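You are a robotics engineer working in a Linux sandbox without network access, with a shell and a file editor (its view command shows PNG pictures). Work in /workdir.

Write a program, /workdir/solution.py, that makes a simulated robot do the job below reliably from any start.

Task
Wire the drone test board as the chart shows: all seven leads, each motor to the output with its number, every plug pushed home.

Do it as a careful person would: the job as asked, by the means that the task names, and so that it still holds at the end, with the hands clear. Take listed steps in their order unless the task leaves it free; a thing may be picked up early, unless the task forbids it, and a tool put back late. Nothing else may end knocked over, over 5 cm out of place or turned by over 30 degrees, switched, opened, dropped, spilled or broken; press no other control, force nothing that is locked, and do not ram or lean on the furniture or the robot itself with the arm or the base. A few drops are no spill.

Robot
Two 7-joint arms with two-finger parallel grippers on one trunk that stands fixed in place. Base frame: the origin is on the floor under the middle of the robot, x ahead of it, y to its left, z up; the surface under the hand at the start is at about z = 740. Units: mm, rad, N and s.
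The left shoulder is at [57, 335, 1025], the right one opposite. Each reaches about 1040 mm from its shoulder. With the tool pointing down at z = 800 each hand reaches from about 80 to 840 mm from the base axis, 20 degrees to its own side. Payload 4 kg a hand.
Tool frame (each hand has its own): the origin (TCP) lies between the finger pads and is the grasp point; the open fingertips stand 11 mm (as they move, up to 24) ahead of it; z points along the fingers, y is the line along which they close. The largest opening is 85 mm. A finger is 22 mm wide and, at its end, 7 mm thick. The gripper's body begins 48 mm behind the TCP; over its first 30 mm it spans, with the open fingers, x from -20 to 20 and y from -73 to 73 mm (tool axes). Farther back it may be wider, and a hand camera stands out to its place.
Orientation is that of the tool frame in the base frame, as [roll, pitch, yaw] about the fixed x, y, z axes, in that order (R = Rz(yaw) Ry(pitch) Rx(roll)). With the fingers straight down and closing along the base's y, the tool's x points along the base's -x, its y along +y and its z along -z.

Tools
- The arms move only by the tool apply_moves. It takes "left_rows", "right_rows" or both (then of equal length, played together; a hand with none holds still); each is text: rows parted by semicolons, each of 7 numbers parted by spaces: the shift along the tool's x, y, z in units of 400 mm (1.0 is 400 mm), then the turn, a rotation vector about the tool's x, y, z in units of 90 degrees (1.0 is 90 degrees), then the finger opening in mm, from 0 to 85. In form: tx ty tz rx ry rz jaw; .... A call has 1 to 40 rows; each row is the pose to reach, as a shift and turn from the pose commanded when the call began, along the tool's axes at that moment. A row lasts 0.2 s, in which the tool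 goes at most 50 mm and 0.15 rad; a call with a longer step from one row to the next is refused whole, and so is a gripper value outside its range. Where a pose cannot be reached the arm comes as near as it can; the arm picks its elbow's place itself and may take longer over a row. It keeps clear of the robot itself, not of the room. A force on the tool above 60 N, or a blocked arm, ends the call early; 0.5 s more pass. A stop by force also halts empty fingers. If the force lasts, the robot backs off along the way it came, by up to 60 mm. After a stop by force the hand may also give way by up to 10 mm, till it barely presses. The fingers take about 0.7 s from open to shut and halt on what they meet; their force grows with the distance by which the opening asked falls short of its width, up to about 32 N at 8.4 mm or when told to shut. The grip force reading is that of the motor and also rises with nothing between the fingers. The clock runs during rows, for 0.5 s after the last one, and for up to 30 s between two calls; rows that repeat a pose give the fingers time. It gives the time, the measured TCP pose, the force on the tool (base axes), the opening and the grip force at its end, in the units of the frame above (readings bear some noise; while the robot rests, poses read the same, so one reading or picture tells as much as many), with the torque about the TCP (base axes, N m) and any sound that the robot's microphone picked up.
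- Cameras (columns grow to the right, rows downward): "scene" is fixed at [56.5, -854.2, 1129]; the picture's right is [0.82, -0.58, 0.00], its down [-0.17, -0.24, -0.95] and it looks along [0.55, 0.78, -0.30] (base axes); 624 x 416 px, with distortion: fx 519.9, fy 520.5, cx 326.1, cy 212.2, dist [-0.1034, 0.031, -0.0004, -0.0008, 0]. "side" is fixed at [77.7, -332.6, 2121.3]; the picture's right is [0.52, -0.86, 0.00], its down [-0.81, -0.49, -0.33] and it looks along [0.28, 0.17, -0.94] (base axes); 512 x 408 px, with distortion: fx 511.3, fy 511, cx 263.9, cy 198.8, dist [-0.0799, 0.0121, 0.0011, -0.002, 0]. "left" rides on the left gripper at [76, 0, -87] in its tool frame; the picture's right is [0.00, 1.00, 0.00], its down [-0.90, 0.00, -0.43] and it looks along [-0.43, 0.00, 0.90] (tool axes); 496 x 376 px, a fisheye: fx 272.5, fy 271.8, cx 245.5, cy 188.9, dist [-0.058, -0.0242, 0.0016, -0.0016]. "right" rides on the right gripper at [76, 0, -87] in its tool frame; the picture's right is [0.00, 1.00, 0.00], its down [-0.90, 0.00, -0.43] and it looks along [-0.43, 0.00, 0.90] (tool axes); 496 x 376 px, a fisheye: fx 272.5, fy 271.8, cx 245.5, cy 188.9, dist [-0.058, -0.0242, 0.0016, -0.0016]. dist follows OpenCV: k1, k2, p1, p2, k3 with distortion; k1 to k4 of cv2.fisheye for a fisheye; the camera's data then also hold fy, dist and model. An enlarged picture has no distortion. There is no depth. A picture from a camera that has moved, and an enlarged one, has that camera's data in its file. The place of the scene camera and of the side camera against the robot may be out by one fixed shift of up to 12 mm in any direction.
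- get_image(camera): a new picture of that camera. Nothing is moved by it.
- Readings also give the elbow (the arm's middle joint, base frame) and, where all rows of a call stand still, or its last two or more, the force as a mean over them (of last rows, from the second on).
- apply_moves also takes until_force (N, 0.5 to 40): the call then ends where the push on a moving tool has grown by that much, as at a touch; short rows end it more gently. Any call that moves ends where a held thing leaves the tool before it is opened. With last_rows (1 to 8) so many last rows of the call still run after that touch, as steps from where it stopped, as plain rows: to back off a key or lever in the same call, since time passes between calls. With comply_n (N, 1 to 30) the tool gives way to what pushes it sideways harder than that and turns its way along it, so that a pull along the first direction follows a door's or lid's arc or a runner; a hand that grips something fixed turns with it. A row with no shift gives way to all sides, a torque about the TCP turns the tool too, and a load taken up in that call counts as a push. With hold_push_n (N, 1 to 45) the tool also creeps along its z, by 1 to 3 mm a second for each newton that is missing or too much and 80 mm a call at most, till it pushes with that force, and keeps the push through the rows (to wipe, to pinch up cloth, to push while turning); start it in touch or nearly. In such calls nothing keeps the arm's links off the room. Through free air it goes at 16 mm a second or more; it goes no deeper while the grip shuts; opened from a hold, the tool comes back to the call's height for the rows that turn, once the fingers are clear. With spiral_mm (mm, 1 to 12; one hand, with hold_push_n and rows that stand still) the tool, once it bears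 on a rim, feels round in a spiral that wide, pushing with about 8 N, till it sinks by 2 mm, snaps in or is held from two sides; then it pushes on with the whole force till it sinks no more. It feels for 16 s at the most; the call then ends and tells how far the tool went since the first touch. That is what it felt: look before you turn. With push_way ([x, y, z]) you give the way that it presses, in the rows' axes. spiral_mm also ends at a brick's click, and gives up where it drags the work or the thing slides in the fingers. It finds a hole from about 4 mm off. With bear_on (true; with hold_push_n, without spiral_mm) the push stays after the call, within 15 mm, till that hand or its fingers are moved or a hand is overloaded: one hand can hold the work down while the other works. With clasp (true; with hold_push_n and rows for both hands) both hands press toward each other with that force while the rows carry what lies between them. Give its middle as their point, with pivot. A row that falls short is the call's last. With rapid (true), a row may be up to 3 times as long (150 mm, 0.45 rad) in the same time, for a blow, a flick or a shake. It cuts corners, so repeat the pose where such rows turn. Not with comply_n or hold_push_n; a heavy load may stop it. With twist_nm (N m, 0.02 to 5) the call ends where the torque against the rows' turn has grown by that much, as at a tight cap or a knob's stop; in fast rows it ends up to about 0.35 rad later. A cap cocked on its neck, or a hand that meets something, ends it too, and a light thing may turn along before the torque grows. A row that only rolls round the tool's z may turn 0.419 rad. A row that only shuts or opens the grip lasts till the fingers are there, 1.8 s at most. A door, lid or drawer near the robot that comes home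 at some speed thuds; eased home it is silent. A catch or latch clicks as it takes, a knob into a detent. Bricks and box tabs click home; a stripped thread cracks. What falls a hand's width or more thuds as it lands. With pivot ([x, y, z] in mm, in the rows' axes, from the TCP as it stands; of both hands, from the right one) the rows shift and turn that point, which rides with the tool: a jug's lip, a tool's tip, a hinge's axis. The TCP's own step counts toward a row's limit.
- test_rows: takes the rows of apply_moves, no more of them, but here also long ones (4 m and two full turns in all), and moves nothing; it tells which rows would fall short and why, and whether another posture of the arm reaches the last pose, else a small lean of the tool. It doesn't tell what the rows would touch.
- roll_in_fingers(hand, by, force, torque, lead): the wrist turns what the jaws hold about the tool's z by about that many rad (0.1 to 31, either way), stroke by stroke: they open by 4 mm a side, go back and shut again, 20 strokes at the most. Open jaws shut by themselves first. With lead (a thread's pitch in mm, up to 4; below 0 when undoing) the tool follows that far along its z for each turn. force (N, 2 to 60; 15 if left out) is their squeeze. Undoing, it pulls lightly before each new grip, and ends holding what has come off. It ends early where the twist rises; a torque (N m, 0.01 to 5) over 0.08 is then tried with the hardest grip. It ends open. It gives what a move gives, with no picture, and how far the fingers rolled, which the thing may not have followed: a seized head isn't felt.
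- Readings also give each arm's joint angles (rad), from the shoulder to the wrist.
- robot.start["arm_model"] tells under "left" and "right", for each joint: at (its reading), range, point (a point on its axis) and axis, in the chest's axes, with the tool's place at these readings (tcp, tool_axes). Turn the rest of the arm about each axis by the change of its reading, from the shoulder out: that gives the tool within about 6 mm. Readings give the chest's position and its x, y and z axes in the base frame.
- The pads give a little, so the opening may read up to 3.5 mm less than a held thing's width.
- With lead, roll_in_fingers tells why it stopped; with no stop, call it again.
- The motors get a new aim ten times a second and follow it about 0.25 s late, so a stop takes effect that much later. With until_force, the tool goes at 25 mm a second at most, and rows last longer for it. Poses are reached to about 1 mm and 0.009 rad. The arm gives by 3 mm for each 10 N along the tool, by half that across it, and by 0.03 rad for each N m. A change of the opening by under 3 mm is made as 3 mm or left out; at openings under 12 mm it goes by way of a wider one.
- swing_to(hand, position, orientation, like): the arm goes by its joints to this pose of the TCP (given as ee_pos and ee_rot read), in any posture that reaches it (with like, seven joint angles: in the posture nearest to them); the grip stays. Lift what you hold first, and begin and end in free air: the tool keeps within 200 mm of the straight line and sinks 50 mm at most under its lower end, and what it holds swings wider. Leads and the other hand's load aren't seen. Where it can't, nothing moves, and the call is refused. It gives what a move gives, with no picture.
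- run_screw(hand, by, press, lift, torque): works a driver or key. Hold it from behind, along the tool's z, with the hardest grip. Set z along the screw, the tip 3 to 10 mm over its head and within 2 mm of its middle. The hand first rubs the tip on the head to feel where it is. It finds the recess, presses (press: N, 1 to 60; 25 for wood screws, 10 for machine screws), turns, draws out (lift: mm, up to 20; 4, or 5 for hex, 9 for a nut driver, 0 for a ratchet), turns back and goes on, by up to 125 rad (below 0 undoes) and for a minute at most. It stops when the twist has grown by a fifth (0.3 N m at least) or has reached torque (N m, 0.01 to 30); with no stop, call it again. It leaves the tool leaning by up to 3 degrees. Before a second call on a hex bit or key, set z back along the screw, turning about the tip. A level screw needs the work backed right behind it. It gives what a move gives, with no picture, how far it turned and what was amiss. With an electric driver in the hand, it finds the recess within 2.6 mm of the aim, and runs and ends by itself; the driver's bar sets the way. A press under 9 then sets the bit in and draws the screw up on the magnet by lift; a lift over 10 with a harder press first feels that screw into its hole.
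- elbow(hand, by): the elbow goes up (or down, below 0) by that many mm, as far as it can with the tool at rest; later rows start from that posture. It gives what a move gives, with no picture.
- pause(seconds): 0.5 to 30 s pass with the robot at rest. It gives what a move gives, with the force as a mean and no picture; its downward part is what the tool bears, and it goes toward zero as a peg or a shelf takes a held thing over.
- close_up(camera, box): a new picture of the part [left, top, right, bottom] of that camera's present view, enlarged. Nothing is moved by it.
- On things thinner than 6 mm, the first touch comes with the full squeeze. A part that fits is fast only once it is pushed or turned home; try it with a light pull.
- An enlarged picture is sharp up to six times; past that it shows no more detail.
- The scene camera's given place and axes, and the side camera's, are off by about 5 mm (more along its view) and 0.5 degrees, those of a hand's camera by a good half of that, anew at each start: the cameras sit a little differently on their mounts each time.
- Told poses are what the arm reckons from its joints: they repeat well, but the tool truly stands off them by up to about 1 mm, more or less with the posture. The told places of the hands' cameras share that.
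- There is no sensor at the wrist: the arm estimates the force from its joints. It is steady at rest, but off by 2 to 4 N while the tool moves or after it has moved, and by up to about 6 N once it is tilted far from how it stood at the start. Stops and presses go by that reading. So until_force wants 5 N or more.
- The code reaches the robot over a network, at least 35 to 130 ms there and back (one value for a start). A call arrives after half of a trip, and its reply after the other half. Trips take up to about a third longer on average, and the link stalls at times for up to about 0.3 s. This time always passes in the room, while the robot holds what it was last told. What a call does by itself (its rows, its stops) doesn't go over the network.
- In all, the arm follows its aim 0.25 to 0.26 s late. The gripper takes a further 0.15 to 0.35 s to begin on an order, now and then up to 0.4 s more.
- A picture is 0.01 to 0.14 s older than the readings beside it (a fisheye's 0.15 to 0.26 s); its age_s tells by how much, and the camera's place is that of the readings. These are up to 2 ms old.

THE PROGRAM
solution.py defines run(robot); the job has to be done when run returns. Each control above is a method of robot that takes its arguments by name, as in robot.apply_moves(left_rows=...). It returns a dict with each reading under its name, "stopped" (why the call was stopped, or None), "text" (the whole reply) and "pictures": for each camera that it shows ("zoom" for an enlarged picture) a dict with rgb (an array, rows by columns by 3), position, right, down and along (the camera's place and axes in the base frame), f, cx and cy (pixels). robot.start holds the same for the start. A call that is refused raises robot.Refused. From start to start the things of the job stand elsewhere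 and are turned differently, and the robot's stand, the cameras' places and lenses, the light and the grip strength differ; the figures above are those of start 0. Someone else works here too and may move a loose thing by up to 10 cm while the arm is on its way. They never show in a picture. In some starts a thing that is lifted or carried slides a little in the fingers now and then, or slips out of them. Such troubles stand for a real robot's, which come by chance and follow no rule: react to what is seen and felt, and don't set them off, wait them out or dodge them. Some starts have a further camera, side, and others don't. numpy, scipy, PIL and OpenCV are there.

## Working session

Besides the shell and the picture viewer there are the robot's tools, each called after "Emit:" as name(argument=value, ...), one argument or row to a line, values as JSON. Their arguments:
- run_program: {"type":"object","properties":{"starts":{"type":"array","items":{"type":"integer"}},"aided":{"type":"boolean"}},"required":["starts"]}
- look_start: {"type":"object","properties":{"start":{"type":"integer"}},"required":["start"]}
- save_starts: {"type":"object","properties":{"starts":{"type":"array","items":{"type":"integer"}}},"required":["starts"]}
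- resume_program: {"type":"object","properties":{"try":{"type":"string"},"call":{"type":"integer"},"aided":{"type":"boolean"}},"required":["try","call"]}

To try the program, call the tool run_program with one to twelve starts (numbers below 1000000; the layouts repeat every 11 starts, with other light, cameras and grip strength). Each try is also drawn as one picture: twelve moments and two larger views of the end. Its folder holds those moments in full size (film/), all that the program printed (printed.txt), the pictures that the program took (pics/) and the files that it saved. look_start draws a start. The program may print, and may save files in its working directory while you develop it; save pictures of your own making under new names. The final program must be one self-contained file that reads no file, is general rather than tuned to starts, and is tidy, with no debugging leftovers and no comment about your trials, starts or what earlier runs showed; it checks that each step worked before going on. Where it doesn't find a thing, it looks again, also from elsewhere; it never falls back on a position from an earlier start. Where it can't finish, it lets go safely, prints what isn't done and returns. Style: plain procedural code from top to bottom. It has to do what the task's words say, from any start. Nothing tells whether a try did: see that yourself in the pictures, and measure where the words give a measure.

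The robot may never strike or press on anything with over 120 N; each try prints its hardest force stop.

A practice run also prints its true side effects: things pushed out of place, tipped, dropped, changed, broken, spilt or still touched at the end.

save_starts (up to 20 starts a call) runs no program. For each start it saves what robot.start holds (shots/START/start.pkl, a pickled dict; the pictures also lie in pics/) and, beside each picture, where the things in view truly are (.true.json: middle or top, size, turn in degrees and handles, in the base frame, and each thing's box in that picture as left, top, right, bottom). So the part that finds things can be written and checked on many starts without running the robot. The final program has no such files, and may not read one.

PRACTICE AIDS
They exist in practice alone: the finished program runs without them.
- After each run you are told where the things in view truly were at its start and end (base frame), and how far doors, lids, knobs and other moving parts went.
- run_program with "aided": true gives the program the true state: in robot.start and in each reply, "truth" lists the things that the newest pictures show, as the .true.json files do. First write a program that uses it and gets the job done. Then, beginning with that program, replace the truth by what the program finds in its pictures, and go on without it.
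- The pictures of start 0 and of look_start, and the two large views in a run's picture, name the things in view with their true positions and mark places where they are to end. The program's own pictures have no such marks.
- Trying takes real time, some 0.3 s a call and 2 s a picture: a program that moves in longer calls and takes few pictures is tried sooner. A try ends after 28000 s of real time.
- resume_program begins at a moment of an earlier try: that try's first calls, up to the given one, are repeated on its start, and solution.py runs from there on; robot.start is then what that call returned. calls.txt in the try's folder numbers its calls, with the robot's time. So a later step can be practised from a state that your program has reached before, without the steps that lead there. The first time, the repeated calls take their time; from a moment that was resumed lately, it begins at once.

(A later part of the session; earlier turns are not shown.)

```bash
cd /workdir; cat src/b_plug.py src/c_board.py src/z_debug.py
```

```text
# ---------------------------------------------------------------- plugs
# A plug's frame lies in the middle of its body's front face: z along the pins, y along its width
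# (toward the red band), x through its thickness. A seated plug has the axes DOWN.

PLUGS = {
    "red": {"body": (11.0, 21.0, 28.0), "round": 1.5, "nose": 9.7, "cable": 4.6, "colours": ("yellow", "red")},
    "black": {"body": (11.0, 13.0, 28.0), "round": 2.5, "nose": 9.5, "cable": 3.6, "colours": ("black", "black")},
    "white": {"body": (10.0, 17.0, 28.0), "round": 1.5, "nose": 9.0, "cable": 4.0, "colours": ("white", "white")},
    "blue": {"body": (11.9, 14.85, 25.9), "round": 1.5, "nose": 13.5, "cable": 4.6, "colours": ("blue", "blue")},
}


def rod(y, *rings):
    """Corner points of a round part, from (z, radius) pairs."""
    a = np.arange(20) * np.pi / 10
    return np.vstack([np.c_[r * np.cos(a), y + r * np.sin(a), z + 0 * a] for z, r in rings])


def block(*rings):
    """Corner points of an angular part, from (z, thickness, width) triples."""
    return np.array([(i * t / 2, j * w / 2, z) for z, t, w in rings for i in (-1, 1) for j in (-1, 1)])


def rounded(thick, wide, long, radius):
    corners = block((-radius, thick - 2 * radius, wide - 2 * radius),
                    (radius - long, thick - 2 * radius, wide - 2 * radius))
    ways = unit(np.array([(i, j, k) for i in range(3) for j in range(3) for k in range(3)][1:], float))
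    return np.vstack([c + radius * ways * np.sign(c + [0, 0, long / 2]) for c in corners])


def plug_parts(kind, cable=8.0):
    """The convex parts of a plug with a piece of its cable, as (name, corner points)."""
    plug = PLUGS[kind]
    long, nose, r = plug["body"][2], plug["nose"], plug["cable"] / 2
    noses = {
        "red": [rod(5.5, (0, 2.5), (nose - 2, 2.5), (nose, 1.4)), rod(-5.5, (0, 1.9), (nose - 2, 1.9), (nose, 1.0))],
        "black": [rod(0, (0, 2.75), (nose - 2, 2.75), (nose, 1.4))],
        "white": [block((0, 4.3, 12.1), (nose - 1.7, 4.3, 12.1), (nose, 2.4, 10.2))],
        "blue": [block((0, 7.9, 11.8), (nose - 2.3, 7.9, 11.8), (nose, 4.4, 9.4))],
    }[kind]
    return [("body", rounded(*plug["body"], plug["round"])), *(("nose", n) for n in noses),
            ("sleeve", rod(0, (-long, 4.3), (-long - 7.4, 3.2))),
            ("cable", rod(0, (-long - 7.4, r), (-long - 7.4 - cable, r)))]


def silhouettes(view, parts, pose):
    """The parts as a view shows them, the farthest first: name, outline in the plug and in pixels."""
    eye = carry(inverse(pose), view["pose"][:3, 3])
    shown = []
    for name, corners in sorted(parts, key=lambda part: tuple(
            -abs(eye[i] - np.clip(eye[i], part[1][:, i].min(), part[1][:, i].max())) for i in (2, 1))):
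        pixels = project(view, carry(pose, corners)).astype(np.float32)
        hull = cv2.convexHull(pixels, returnPoints=False)[:, 0]
        shown.append((name, corners[hull], pixels[hull]))
    return shown


def plug_outline(view, kind, pose, held=False):
    """Points, in the plug's frame, along its visible outlines, and their tangents; of a held plug,
    not those beside the finger pads."""
    shown = silhouettes(view, plug_parts(kind), pose)
    points, tangents = [], []
    for i, (name, corners, _) in enumerate(shown):
        if name == "cable":
            continue
        sides = np.roll(corners, -1, axis=0) - corners
        ends = np.r_[0, np.cumsum(np.linalg.norm(sides, axis=1))]
        places = np.arange(0.35, ends[-1], 0.7)
        side = np.searchsorted(ends, places) - 1
        ways = unit(sides[side])
        along = corners[side] + ways * (places - ends[side])[:, None]
        for point, way, pixel in zip(along, ways, project(view, carry(pose, along))):
            if held and name == "body" and point[2] < -6 and abs(point[1]) > PLUGS[kind]["body"][1] / 2 - 1.5:
                continue
            if all(cv2.pointPolygonTest(cover, tuple(pixel), True) < -2 for _, _, cover in shown[i + 1:]):
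                points.append(point)
                tangents.append(way)
    return np.array(points), np.array(tangents)


def ramp(values, low, high):
    return np.clip((values - low) / (high - low), 0, 1)


def tints(rgb):
    """Red against blue, green against both, and brightness, all as logarithms."""
    red, green, blue = np.moveaxis(np.log(rgb + 12), -1, 0)
    return np.stack([red - blue, green - (red + blue) / 2, (red + green + blue) / 3], axis=-1)


def table_tints(rgb):
    """The tints of the light blue table top in a picture, or None if it hardly shows."""
    t = tints(rgb[::3, ::3]).reshape(-1, 3)
    t = t[(t[:, 0] < -0.09) & (t[:, 0] > -0.8) & (abs(t[:, 1]) < 0.13) & (t[:, 2] > 4.3)]
    if len(t) < 0.04 * rgb[::3, ::3, 0].size:
        return None
    return np.median(t[t[:, 2] >= np.percentile(t[:, 2], 40)], axis=0)


def colour_maps(rgb, table):
    """How much each pixel looks like each colour, from 0 to 1."""
    table = np.array([-0.3, 0.03, 5.2]) if table is None else table
    warm, green, bright = np.moveaxis(tints(rgb) - table, -1, 0)
    grey = max(-table[0], 0.16)
    neutral = ramp(warm / grey, 0.3, 0.7) * ramp(warm - grey, 0.45, 0.3)
    return {
        "yellow": ramp(warm - grey, 0.25, 0.55) * ramp(green, 0.02, 0.1),
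        "red": ramp(warm - grey, 0.2, 0.5) * ramp(green, -0.05, -0.15),
        "blue": ramp(warm, -0.2, -0.45) * ramp(green, 0.12, 0.04),
        "black": np.maximum(ramp(bright, -0.7, -1.0) * ramp(abs(warm - 0.8 * grey), 0.5, 0.3),
                            ramp(bright, -0.25, -0.5) * neutral),
        "white": ramp(bright, -0.9, -0.6) * neutral,
        "table": ramp(warm / grey, 0.7, 0.3) * ramp(warm, -0.45, -0.25) * ramp(bright, -1.0, -0.7),
    }


def search_plug(view, kind, poses, normal, radius, scale, cable=12.0, count=None):
    """Slides a plug, in each of some poses, over the plane through them. Gives (score, pose) pairs:
    the best place for each pose, or with `count` so many best places of all."""
    eye, centre = view["pose"][:3, 3], middle(poses[0])
    normal = unit(normal) * np.sign(normal @ (centre - eye))
    first = unit(np.cross(normal, Y if abs(normal[1]) < 0.7 else X))
    axes = np.c_[first, np.cross(normal, first), normal]
    local = axes.T @ (centre - eye)
    flat = {"pose": frame(eye, axes), "focal": scale * local[2], "middle": -scale * local[:2], "dist": None}
    parts = plug_parts(kind, cable)
    shapes = [silhouettes(flat, parts, pose) for pose in poses]
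    half = int(max(abs(pixels).max() for shape in shapes for _, _, pixels in shape) + 5 * scale)
    span = half + int(radius * scale)
    steps = np.arange(-span, span + 1) / scale
    pixels = project(view, centre + steps[None, :, None] * axes[:, 0] + steps[:, None, None] * axes[:, 1])
    maps = colour_maps(sample(view["rgb"], pixels), table_tints(view["rgb"]))
    body_map, cable_map = ((maps[c] * in_picture(view, pixels)).astype(np.float32) for c in PLUGS[kind]["colours"])
    if kind == "red":
        body_map = np.maximum(body_map, 0.5 * cable_map)
    rim_map = np.float32(np.maximum(body_map, 0.5 * (1 - maps["table"])))
    scores = []
    for shape in shapes:
        label = np.zeros((2 * half + 1, 2 * half + 1), np.uint8)
        for name, _, outline in shape:
            cv2.fillConvexPoly(label, np.round((outline + half) * 16).astype(np.int32),
                               {"body": 1, "cable": 2, "sleeve": 3 if kind == "red" else 1, "nose": 3}[name], shift=4)
        gap = cv2.distanceTransform((label == 0).astype(np.uint8), cv2.DIST_L2, 3) / scale
        around = (gap > 1.5 / scale) & (gap < 5)
        by_cord = cv2.dilate((label == 2).astype(np.uint8), np.ones((int(9 * scale),) * 2)) > 0
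        body, rim, cord, cord_rim = (
            cv2.matchTemplate(colour, np.float32(mask / max(mask.sum(), 1)), cv2.TM_CCORR) for colour, mask in
            ((body_map, label == 1), (rim_map, around), (cable_map, label == 2), (cable_map, around & by_cord)))
        scores.append(body ** 2 * (1 - rim) ** 2 * (0.55 + 0.45 * (cord - cord_rim)))
    if count is None:
        peaks = [(i, *np.unravel_index(score.argmax(), score.shape)) for i, score in enumerate(scores)]
    else:
        best, which = np.max(scores, axis=0), np.argmax(scores, axis=0)
        rows, columns = np.nonzero(best == maximum_filter(best, int(15 * scale)))
        peaks = [(which[rows[i], columns[i]], rows[i], columns[i]) for i in np.argsort(-best[rows, columns])[:count]]
    return [(float(scores[i][row, column]), shifted(poses[i], axes[:, :2] @ (np.array([column, row]) - span + half) / scale))
            for i, row, column in peaks]


def fit_plug(views, kind, start, expected, spread, reaches=(2.0, 1.5, 1.0, 0.6, 0.4), held=False):
    """Lays a plug's outline onto the edges in some views. `spread` tells how far, along and about its own
    axes, it may be from `expected`. Gives the pose and the share of the outline that met an edge."""
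    centre = frame([0, 0, -14])
    scales = [view["focal"][0] / np.linalg.norm(middle(start) - view["pose"][:3, 3]) for view in views]
    offset = inverse(expected @ centre) @ start @ centre
    values = np.r_[offset[:3, 3], np.degrees(rotvec(offset[:3, :3])), np.zeros(2 * len(views))]
    spread = np.r_[spread, np.full(2 * len(views), 0.25 if len(views) > 1 else 0.02)]

    def pose_of(values):
        return expected @ centre @ nudge(values) @ inverse(centre)

    def gaps(values):
        pose = pose_of(values)
        return np.concatenate([np.sum(((project(view, carry(pose, points)) - found) / scale + drift) * normals, axis=1)
                               for view, scale, drift, (points, found, normals, _) in
                               zip(views, scales, values[6:].reshape(-1, 2), marks)])

    for reach in reaches:
        pose, marks = pose_of(values), []
        for view, scale, drift in zip(views, scales, values[6:].reshape(-1, 2)):
            points, tangents = plug_outline(view, kind, pose, held)
            marks.append((points, *edge_marks(dict(view, middle=view["middle"] + drift * scale), carry(pose, points),
                                              tangents @ pose[:3, :3].T, max(2.0, reach * scale))))
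        weights = np.concatenate([mark[3] for mark in marks])
        values = fit_to_edges(gaps, weights, values, spread, reach / 4)
    return pose_of(values), float(np.mean((abs(gaps(values)) < 0.22) * np.minimum(2 * weights, 1)))


def search_held(view, kind, expected):
    """The pose near an expected one, slid between the pads, whose outline lies best on edges."""
    points, tangents = plug_outline(view, kind, expected, held=True)
    scale = view["focal"][0] / np.linalg.norm(middle(expected) - view["pose"][:3, 3])
    soft = cv2.GaussianBlur(16 * np.sqrt(view["rgb"]), (0, 0), 0.35 * scale)
    way = unit(project(view, carry(expected, points + 0.2 * tangents)) - project(view, carry(expected, points)))
    shifts = np.mgrid[0:1, -2.4:2.5:0.3, -13:13.1:0.3].reshape(3, -1).T
    pixels = project(view, carry(expected, points + shifts[:, None]))
    across, down = (sample(cv2.Sobel(soft, cv2.CV_32F, dx, 1 - dx) * scale / 8, pixels) for dx in (1, 0))
    over = np.sum((across * way[:, 1:] - down * way[:, :1]) ** 2, axis=2)
    along = np.sum((across * way[:, :1] + down * way[:, 1:]) ** 2, axis=2)
    scores = np.mean(np.tanh(np.sqrt(np.maximum(over - 2 * along, 0)) / 40), axis=1) - 0.006 * abs(shifts[:, 2])
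    return expected @ frame(shifts[scores.argmax()])


def crossing(views, points):
    """Where the rays from two views through a point each come closest to one another, and how far from them that is."""
    eyes = [view["pose"][:3, 3] for view in views]
    across = [np.eye(3) - np.outer(unit(point - eye), unit(point - eye)) for eye, point in zip(eyes, points)]
    place = np.linalg.solve(sum(across), sum(a @ eye for a, eye in zip(across, eyes)))
    return place, np.linalg.norm(across[0] @ (place - eyes[0]))


def spun(plug, degrees):
    """The same plug, turned about the upright through its middle."""
    return plug_at(middle(plug), turn(Z, degrees) @ plug[:3, :3])


def leaning(plug, tilts, rolls):
    """A hanging plug's poses when it is tilted by these angles, each in all directions, and rolled by those."""
    ways = [turn(turn(Z, way) @ X, tilt) for tilt in tilts for way in np.linspace(0, 360, 1 + tilt // 4, endpoint=False)]
    return [plug_at(middle(plug), way @ turn(Z, roll) @ plug[:3, :3]) for way in ways for roll in rolls]


def plug_in_views(views, kind, upright, tilts):
    """The pose of a plug that hangs near an upright one, from two views, and the share of its outline that fits."""
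    poses = leaning(upright, tilts, range(-60, 91, 30))
    pairs = sorted(zip(*(search_plug(view, kind, poses, Z, 20, 1.2, cable=8) for view in views)),
                   key=lambda pair: -pair[0][0] * pair[1][0])
    starts = [plug_at(crossing(views, [middle(a), middle(b)])[0], a[:3, :3]) for (_, a), (_, b) in pairs[:12]]
    return max((fit_plug(views, kind, start, start, [4, 4, 4, 10, 10, 15], (3, 2, 1.2, 0.6, 0.6)) for start in starts),
               key=lambda fit: fit[1])


def middle(plug):
    return carry(plug, [0, 0, -14])


def plug_at(place, axes):
    """The pose of a plug with these axes and the middle of its body at this place."""
    return frame(place, axes) @ frame([0, 0, 14])


def lying(kind, place, level, degrees, on_edge=False):
    """A plug that lies on a level, flat or on its narrow side, with its pins toward a heading."""
    axes = turn(Z, degrees) @ np.c_[Z, -Y, X] @ turn(Z, 90 * on_edge)
    return plug_at([place[0], place[1], level + PLUGS[kind]["body"][int(on_edge)] / 2], axes)


def band_side(view, plug):
    """Above 0 where a red lead's plug shows its band on the plug's +y side, below 0 on the other."""
    face = 5.5 * np.sign(carry(inverse(plug), view["pose"][:3, 3])[0])
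    along, across = np.meshgrid(np.linspace(-10, -3.5, 6), np.linspace(7, 9.5, 4))
    green = [np.median(tints(sample(view["rgb"], project(view, carry(
        plug, np.dstack([0 * along + face, side * across, along])))))[..., 1]) for side in (1, -1)]
    return green[1] - green[0]

# ---------------------------------------------------------------- the board
# The board's frame lies in the middle of the plane of its sockets, x away from the robot.

SOCKETS = {
    "MOTOR 1": ("red", 54, -128), "OUT 1": ("red", 54, -56), "OUT 3": ("red", 54, 56), "MOTOR 3": ("red", 54, 128),
    "OUT 4": ("red", 10, -56), "OUT 2": ("red", 10, 56), "MOTOR 4": ("red", -54, -128), "MOTOR 2": ("red", -54, 128),
    "hub 12 V": ("black", 32, 0), "computer 12 V": ("black", -52, 0),
    "CAMERA": ("white", 2, -128), "USB": ("white", -52, -46),
    "SCANNER": ("blue", 2, 128), "LAN": ("blue", -52, 46),
}
# The chart's connections, those far from the robot first so that no plug stands in a later one's way.
CHART = [("OUT 1", "MOTOR 1"), ("OUT 3", "MOTOR 3"), ("hub 12 V", "computer 12 V"),
         ("OUT 4", "MOTOR 4"), ("OUT 2", "MOTOR 2"), ("CAMERA", "USB"), ("SCANNER", "LAN")]
SOCKET_HEIGHT = 36.0
BOARD_HALF = np.array([82.0, 192.0])


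def socket_pose(board, name):
    """The pose of a plug that is home in this socket."""
    return board @ frame([*SOCKETS[name][1:], 0], DOWN)


def rectangle(half_x, low_y, high_y):
    corners = np.array([(-half_x, low_y, 0), (half_x, low_y, 0), (half_x, high_y, 0), (-half_x, high_y, 0)])
    sides = np.roll(corners, -1, axis=0) - corners
    return [(c + share * s, unit(s)) for c, s in zip(corners, sides) for share in np.linspace(0.15, 0.85, 7)]


def circle(y, radius):
    return [(np.array([radius * np.cos(a), y + radius * np.sin(a), 0]), np.array([-np.sin(a), np.cos(a), 0]))
            for a in np.arange(16) * np.pi / 8]


def socket_outlines(names):
    """Points and tangents, in the board's frame, of the outlines that these sockets show."""
    shapes = {"red": rectangle(7.1, -12.1, 18.1) + circle(5.5, 2.95) + circle(-5.5, 2.23), "black": circle(0, 3.12) * 2,
              "white": rectangle(2.78, -6.57, 6.57), "blue": rectangle(4.45, -6.45, 6.45)}
    pairs = [(point + [*SOCKETS[name][1:], 0], way) for name in names for point, way in shapes[SOCKETS[name][0]]]
    return np.array([p for p, _ in pairs]), np.array([w for _, w in pairs])


def search_board(view, level):
    """The board's rough pose, from the pattern of its eight yellow and red sockets, or None."""
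    xs, ys = np.arange(330, 900, 1.0), np.arange(-450, 450, 1.0)
    pixels = project(view, np.dstack([*np.meshgrid(xs, ys, indexing="ij"), np.full((len(xs), len(ys)), level)]))
    maps = colour_maps(sample(view["rgb"], pixels), table_tints(view["rgb"]))
    marks = np.float32(np.maximum(maps["yellow"], maps["red"]) * in_picture(view, pixels))
    marks = cv2.morphologyEx(marks, cv2.MORPH_CLOSE, np.ones((8, 8)))
    blobs = np.clip(cv2.blur(marks, (31, 15)) - cv2.blur(marks, (45, 29)), 0, 1)
    pattern = np.array([(x, y + 3, 0) for kind, x, y in SOCKETS.values() if kind == "red"], float)
    best = (0.25, None)
    for degrees in np.arange(-25, 25.1, 1):
        cells = np.round(pattern @ turn(Z, degrees).T).astype(int)
        votes = np.mean([np.roll(blobs, -cell[:2], axis=(0, 1)) for cell in cells], axis=0)
        i, j = np.unravel_index(votes.argmax(), votes.shape)
        if votes[i, j] > best[0]:
            best = (votes[i, j], frame([xs[i], ys[j], level], turn(Z, degrees)))
    return best[1]


def board_in_view(view, board, names, spread, reaches):
    """Lays socket outlines onto a view's edges: the board's pose as that view tells it, and the share that fits."""
    points, tangents = socket_outlines(names)
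    centre = frame(points.mean(axis=0))
    scale = view["focal"][0] / np.linalg.norm(carry(board, points[0]) - view["pose"][:3, 3])

    def pose_of(six):
        return board @ centre @ nudge(six) @ inverse(centre)

    def gaps(six):
        return np.sum((project(view, carry(pose_of(six), points)) - found) * normals, axis=1) / scale

    six, warm = np.zeros(6), dict(view, rgb=np.repeat(view["rgb"][..., :1] - view["rgb"][..., 2:], 3, axis=2))
    for reach in reaches:
        pose = pose_of(six)
        found, normals, weights = edge_marks(view if reach < 2 else warm, carry(pose, points),
                                             tangents @ pose[:3, :3].T, max(1.5, reach * scale))
        six = fit_to_edges(gaps, weights, six, spread, reach / 3)
    return pose_of(six), float(np.mean((abs(gaps(six)) < max(0.25, 0.7 / scale)) * np.minimum(2 * weights, 1)))


def solve_mounts(sights, board):
    """The board's pose and each hand camera's true seat, from (hand, told camera pose, board as seen) triples."""
    def misfit(values):
        guess = board @ nudge(np.r_[values[:3], 0, 0, values[3]])
        gaps = [values[4:] / np.tile([2.5] * 3 + [0.3] * 3, 2)]
        for hand, told, seen in sights:
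            seat = nudge(values[4:10] if hand == "left" else values[10:])
            gap = inverse(guess) @ told @ seat @ inverse(told) @ seen
            gaps.append(np.r_[gap[:3, 3] / 0.5, np.degrees(rotvec(gap[:3, :3])) / 0.15])
        return np.concatenate(gaps)

    values = least_squares(misfit, np.zeros(16), loss="soft_l1", f_scale=2).x
    return board @ nudge(np.r_[values[:3], 0, 0, values[3]]), {"left": nudge(values[4:10]), "right": nudge(values[10:])}

# ======== development hooks
import pickle, traceback
np.set_printoptions(precision=2, suppress=True, linewidth=200)
LOG = open("log.txt", "w", buffering=1); NOTE = [0]; CALLS = [0]; TRUTH = [[]]
def log(*a): print(*a, file=LOG)
def fmt(v):
    if isinstance(v, np.ndarray) and v.shape == (4, 4): return str(np.round(np.r_[v[:3, 3], np.degrees(rotvec(v[:3, :3]))], 1))
    return str(np.round(v, 2)) if isinstance(v, (float, np.floating, np.ndarray)) else str(v)
def note(rig, what, view=None, kind=None, pose=None, **kw):
    s = "t=%.1f c=%d %s " % (rig.reading["t"], CALLS[0], what)
    if view is not None:
        NOTE[0] += 1; name = "n%03d_%s" % (NOTE[0], what); s = name[:4] + " " + s + str(kind) + " "
        im = view["rgb"].astype(np.uint8)
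        pickle.dump(dict(view=dict(view, rgb=cv2.imencode(".png", im)[1]), kind=kind, pose=pose, kw=kw, board=rig.board, seat=rig.seat, table=getattr(rig, "table", 740)), open(name + ".pkl", "wb"))
        if pose is not None and kind in PLUGS:
            s += "at %s axis %s yaw %.0f " % (np.round(middle(pose), 1), pose[:3, 2], heading(pose[:3, 1]) - 90)
            T = [t for t in TRUTH[0] if "plug" in t["name"] and np.linalg.norm(t["centre"] - middle(pose)) < 14]
            if T: s += "TRUE %s tilt %s/%.0f " % (np.round(carry(inverse(pose), T[0]["centre"]) + [0, 0, 13], 1), T[0].get("tilt"), np.degrees(np.arccos(abs(pose[2, 2]))))
    log(s + " ".join("%s=%s" % (k, fmt(v)) for k, v in kw.items()))
def dbg_swivel(r, h):
    R = Rotation.from_euler("xyz", r[h + "_ee_rot"]).as_matrix(); s = np.array([60, SIDE[h] * 335, 1025.]); n = unit(np.array(r[h + "_ee_pos"]) - 309.5 * R[:, 2] - s)
    up = unit(Z - n * n[2]); e = np.array(r[h + "_elbow"]) - s
    return np.degrees(np.arctan2(e @ np.cross(up, n) * SIDE[h], e @ up))
FAULT = globals().get("FAULT", [])
class Spy:
    def __init__(s, robot): s.robot = robot; s.start = robot.start; s.Refused = robot.Refused
    def __getattr__(s, name):
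        def call(**kw):
            if name == "apply_moves" and FAULT:
                hit = FAULT[0](kw)
                if hit:
                    h, k = hit; F = FAULT.pop(); log("INJECT", h, k)
                    for g in HANDS:
                        if g + "_rows" in kw:
                            rows = kw[g + "_rows"].split(";")[:k + 3]
                            if g == h: rows = rows[:k] + [" ".join(r.split()[:6] + ["40"]) for r in rows[k:]]
                            kw[g + "_rows"] = ";".join(rows)
                    call(**kw); call(**{h + "_rows": "0 0 0 0 0 0 40"}); r = dict(call(**{h + "_rows": "0 0 0 0 0 0 0"})); r["stopped"] = "injected: the held thing left the tool"
                    FAULT.append(F); return r
            CALLS[0] += 1
            try: r = getattr(s.robot, name)(**kw)
            except s.Refused as e: log("  refused", name, e); raise
            if r.get("truth"): TRUTH[0] = r["truth"]
            if "left_ee_pos" in r:
                hs = [h for h in HANDS if h + "_rows" in kw or kw.get("hand") == h]
                o = {k: v for k, v in kw.items() if "rows" not in k and k not in ("push_way", "like", "orientation")}
                log("  c%d t=%.1f %s %s" % (CALLS[0], r["t"], name[:5], o or ""), " | ".join("%s %s q=%s sw=%.0f F=%s w=%.1f" % (h[0], np.round(r[h + "_ee_pos"], 1), np.round(r[h + "_joint angles"][3:], 1), dbg_swivel(r, h), r[h + "_force"], r[h + "_gripper_width"]) for h in hs))
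                for l in r["text"].split("\n"):
                    if l and not l.startswith(("t:", "left_", "right_", "chest", "left joints allow", "right joints allow", "truth")): log("     >>", l[:200])
            return r
        return call
real_run = run
def run(robot):
    t0 = time.time()
    try: real_run(Spy(robot))
    except Exception as e: log(traceback.format_exc()); print("FAILED", repr(e))
    log("real %.0f s" % (time.time() - t0))
```

```bash
cd /workdir; cat dev/ctl.py; cat dev/c2.py; cat dev/r4.py; cat dev/fault.py; cat dev/two.py; cat dev/L.sh; ls dev runs
```

```text
exec(open('/workdir/dev/k2.py').read().split("if __name__=='__main__':\n  print")[0])
LO,HI=np.array(AM['left']['range']).T
def follow(h,q,poses,W=np.ones(7),n=20):
    """minimum-norm following; returns list of q"""
    out=[q.copy()]; p,R,_,_=fk(h,q); a=frame(p,R)
    for b in poses:
        for t in np.linspace(0,1,n+1)[1:]:
            T=between(a,b,t)
            for _ in range(3):
                p,R,P,A=fk(h,q); J=np.vstack([np.cross(A,p-P).T,300*A.T])
                err=np.r_[T[:3,3]-p,300*rotvec(T[:3,:3]@R.T)]
                q=q+W*(J.T@np.linalg.solve((J*W)@J.T+25*np.eye(6),err))
            out.append(q.copy())
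        a=b
    return np.array(out)
if __name__=='__main__':
    rig.grip={'left':'good','right':'good'}; h='right'
    def rep(name,T,s,poses,W=np.ones(7)):
        Q=follow(h,solve(h,T,s),poses,W); print(name,' | '.join('%s sw %.0f'%(q[3:],swivel(h,q)) for q in Q[20::20]),'minq6 %.2f'%min(-Q[:,5]))
    g=grasp_pose(plug_at([445,-24,830],facing(h))); ps=passage(rig,h)
    rep('up (obs 91,120)',g,95,[shifted(between(g,ps,.5),20*X),ps,showing_pose(rig,h)])
    rep('down (obs 4,-44)',shifted(showing_pose(rig,h),-20*Z),85,[ps,*side_by_side(rig,h)])
    rep('rest->standby (obs 106-110)',rest_pose(h),80,[grasp_pose(plug_at([445,-30,830],facing(h)),115)])
    rep('sbs (obs 37)',side_by_side(rig,h)[0],87,side_by_side(rig,h)[1:])
exec(open('/workdir/dev/ctl.py').read().split("if __name__=='__main__':\n    rig")[0])
h='right'; rig.grip={'left':'good','right':'good'}
def up(tilt,w,roll,z,x=445):
    way=turn(Z,w)@X; axes=turn(np.cross(Z,way),tilt)@turn(Z,-roll)
    return grasp_pose(plug_at(np.array([x,30,z])+0.9*tilt*way+(288-tilt**2/150)*Z,axes))
g=grasp_pose(plug_at([445,-24,830],facing(h))); q0={s:solve(h,g,s) for s in (70,82,95,108)}
def ez(q): return fk(h,q)[2][3][2]
for w,roll,z in ((28,85,830),(10,100,830),(0,110,830),(28,105,830),(28,105,780),(10,100,780),(0,90,800),(-10,110,800)):
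  for tt,tw in ((25,28),(10,28),(25,0)):
    ps=up(85,w,roll,z); top=up(tt,tw,90,910); r=[]
    for s in q0:
        Q=follow(h,q0[s].copy(),[shifted(between(g,ps,.5),20*X),ps,top],n=8)
        r.append('%.2f/%.2f q4 %.2f sw%3.0f ez%d'%(min(-Q[:,5]),max(-Q[:,5]),Q[:,3].max(),swivel(h,Q[-1]),min(ez(q) for q in Q)))
    print(w,roll,z,tt,tw,' | '.join(r))

def run(robot):
    rig = start_up(robot)
    rig.board = nudge(np.array([604.5,-49.8,776.1,0,0,-0.2])); rig.table = 740.1
    rig.mount = {"left": nudge(np.array([0.6,-1.2,-5.6,0.2,-0.1,0.1])), "right": nudge(np.array([0.3,-0.9,-1.6,-0.2,0,0]))}
    rig.seated = {"OUT 1", "MOTOR 1", "OUT 3", "MOTOR 3"}
    if opening(rig, "left") < 20: rig.grip["left"] = "good"; rig.held["left"] = PLUGGING_GRIP; rig.jaw["left"] = 0
    elif opening(rig, "right") < 20: rig.grip["right"] = "flat"; rig.jaw["right"] = 0
    wire_lead(rig, CHART[2])

# ======== fault injection (practice only)
import inspect, random
PLAN = {}
def fault(kw):
    st = inspect.stack(0); names = [f.function for f in st]
    if "move" not in names or "wire_lead" not in names or any(n in names for n in ("press", "push_in", "regroup", "straighten", "unplug")): return None
    loc = st[names.index("wire_lead")].frame.f_locals; rig, pair = loc["rig"], loc["pair"]
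    if "rng" not in PLAN: PLAN["rng"] = random.Random(int(rig.lens["left"]["rgb"].sum()) + SEED)
    rng = PLAN["rng"]
    if pair not in PLAN: PLAN[pair] = rng.choice(PHASES)
    hands = [h for h in HANDS if rig.grip[h] and h + "_rows" in kw and max(abs(float(v)) for v in kw[h + "_rows"].split(";")[-1].split()[:3]) > 0.1]
    if not hands: return None
    PLAN[pair] -= 1
    if PLAN[pair] != -1: return None
    h = rng.choice(hands); n = len(kw[h + "_rows"].split(";"))
    log("FAULT in", names[names.index("move") + 1], rig.kind, rig.grip)
    return h, rng.randrange(max(n - 3, 1))
FAULT = [fault]; SEED = 0; PHASES = list(range(10))

CHART = CHART[NUM[0]:NUM[1]] if False else [CHART[i] for i in (0, 2, 5)]
#!/bin/sh
# L.sh run_start from to
grep -v -E "hardest press|stops so far" /workdir/runs/$(echo $1 | sed 's/_/_start/')/log.txt | awk -v a=$2 -v b=$3 '{ if (match($0, /(^  c|c=)[0-9]+/)) { s=substr($0,RSTART,RLENGTH); gsub(/[^0-9]/,"",s); c=s+0 } if (c>=a && c<=b) print }' | sed -E 's/ F=\[[^]]*\]//g; s/ +/ /g; s/\[ /[/g; s/ apply / /; s/\{.hand.: //' | cut -c1-${4:-200}
dev:
L.sh
base.py
base2.py
boardcal.py
bundle.pkl
bundle.py
bundle2.py
c2.py
col.py
ctl.py
dims.py
dims2.py
exp7.py
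fault.py
flips.py
k10.py
k11.py
k2.py
k3.py
k4.py
k5.py
k6.py
k7.py
k8.py
k9.py
kin.py
like.py
mont.py
notes.py
r4.py
raw.py
src_016
src_018
src_020
survey.py
t1.py
t10.py
t11.py
t2.py
t3.py
t4.py
t5.py
t6.py
t7.py
t8.py
t9.py
tl.py
tri.py
two.py
x1.py
x2.py
x3.py

runs:
002_start0
003_start0
004_start0
005_start0
006_start0
007_start0
008_start0
009_start0
010_start0
011_start0
012_start1
012_start2
012_start3
012_start4
013_start0
013_start1
013_start2
013_start3
014_start0
014_start1
014_start2
014_start3
015_start0
015_start1
015_start2
015_start3
016_start0
016_start1
016_start2
016_start3
016_start4
016_start5
017_start0
018_start0
018_start1
018_start2
018_start3
018_start4
018_start5
019_start4
020_start10
020_start6
020_start7
020_start8
020_start9
021_start6
021_start9
```

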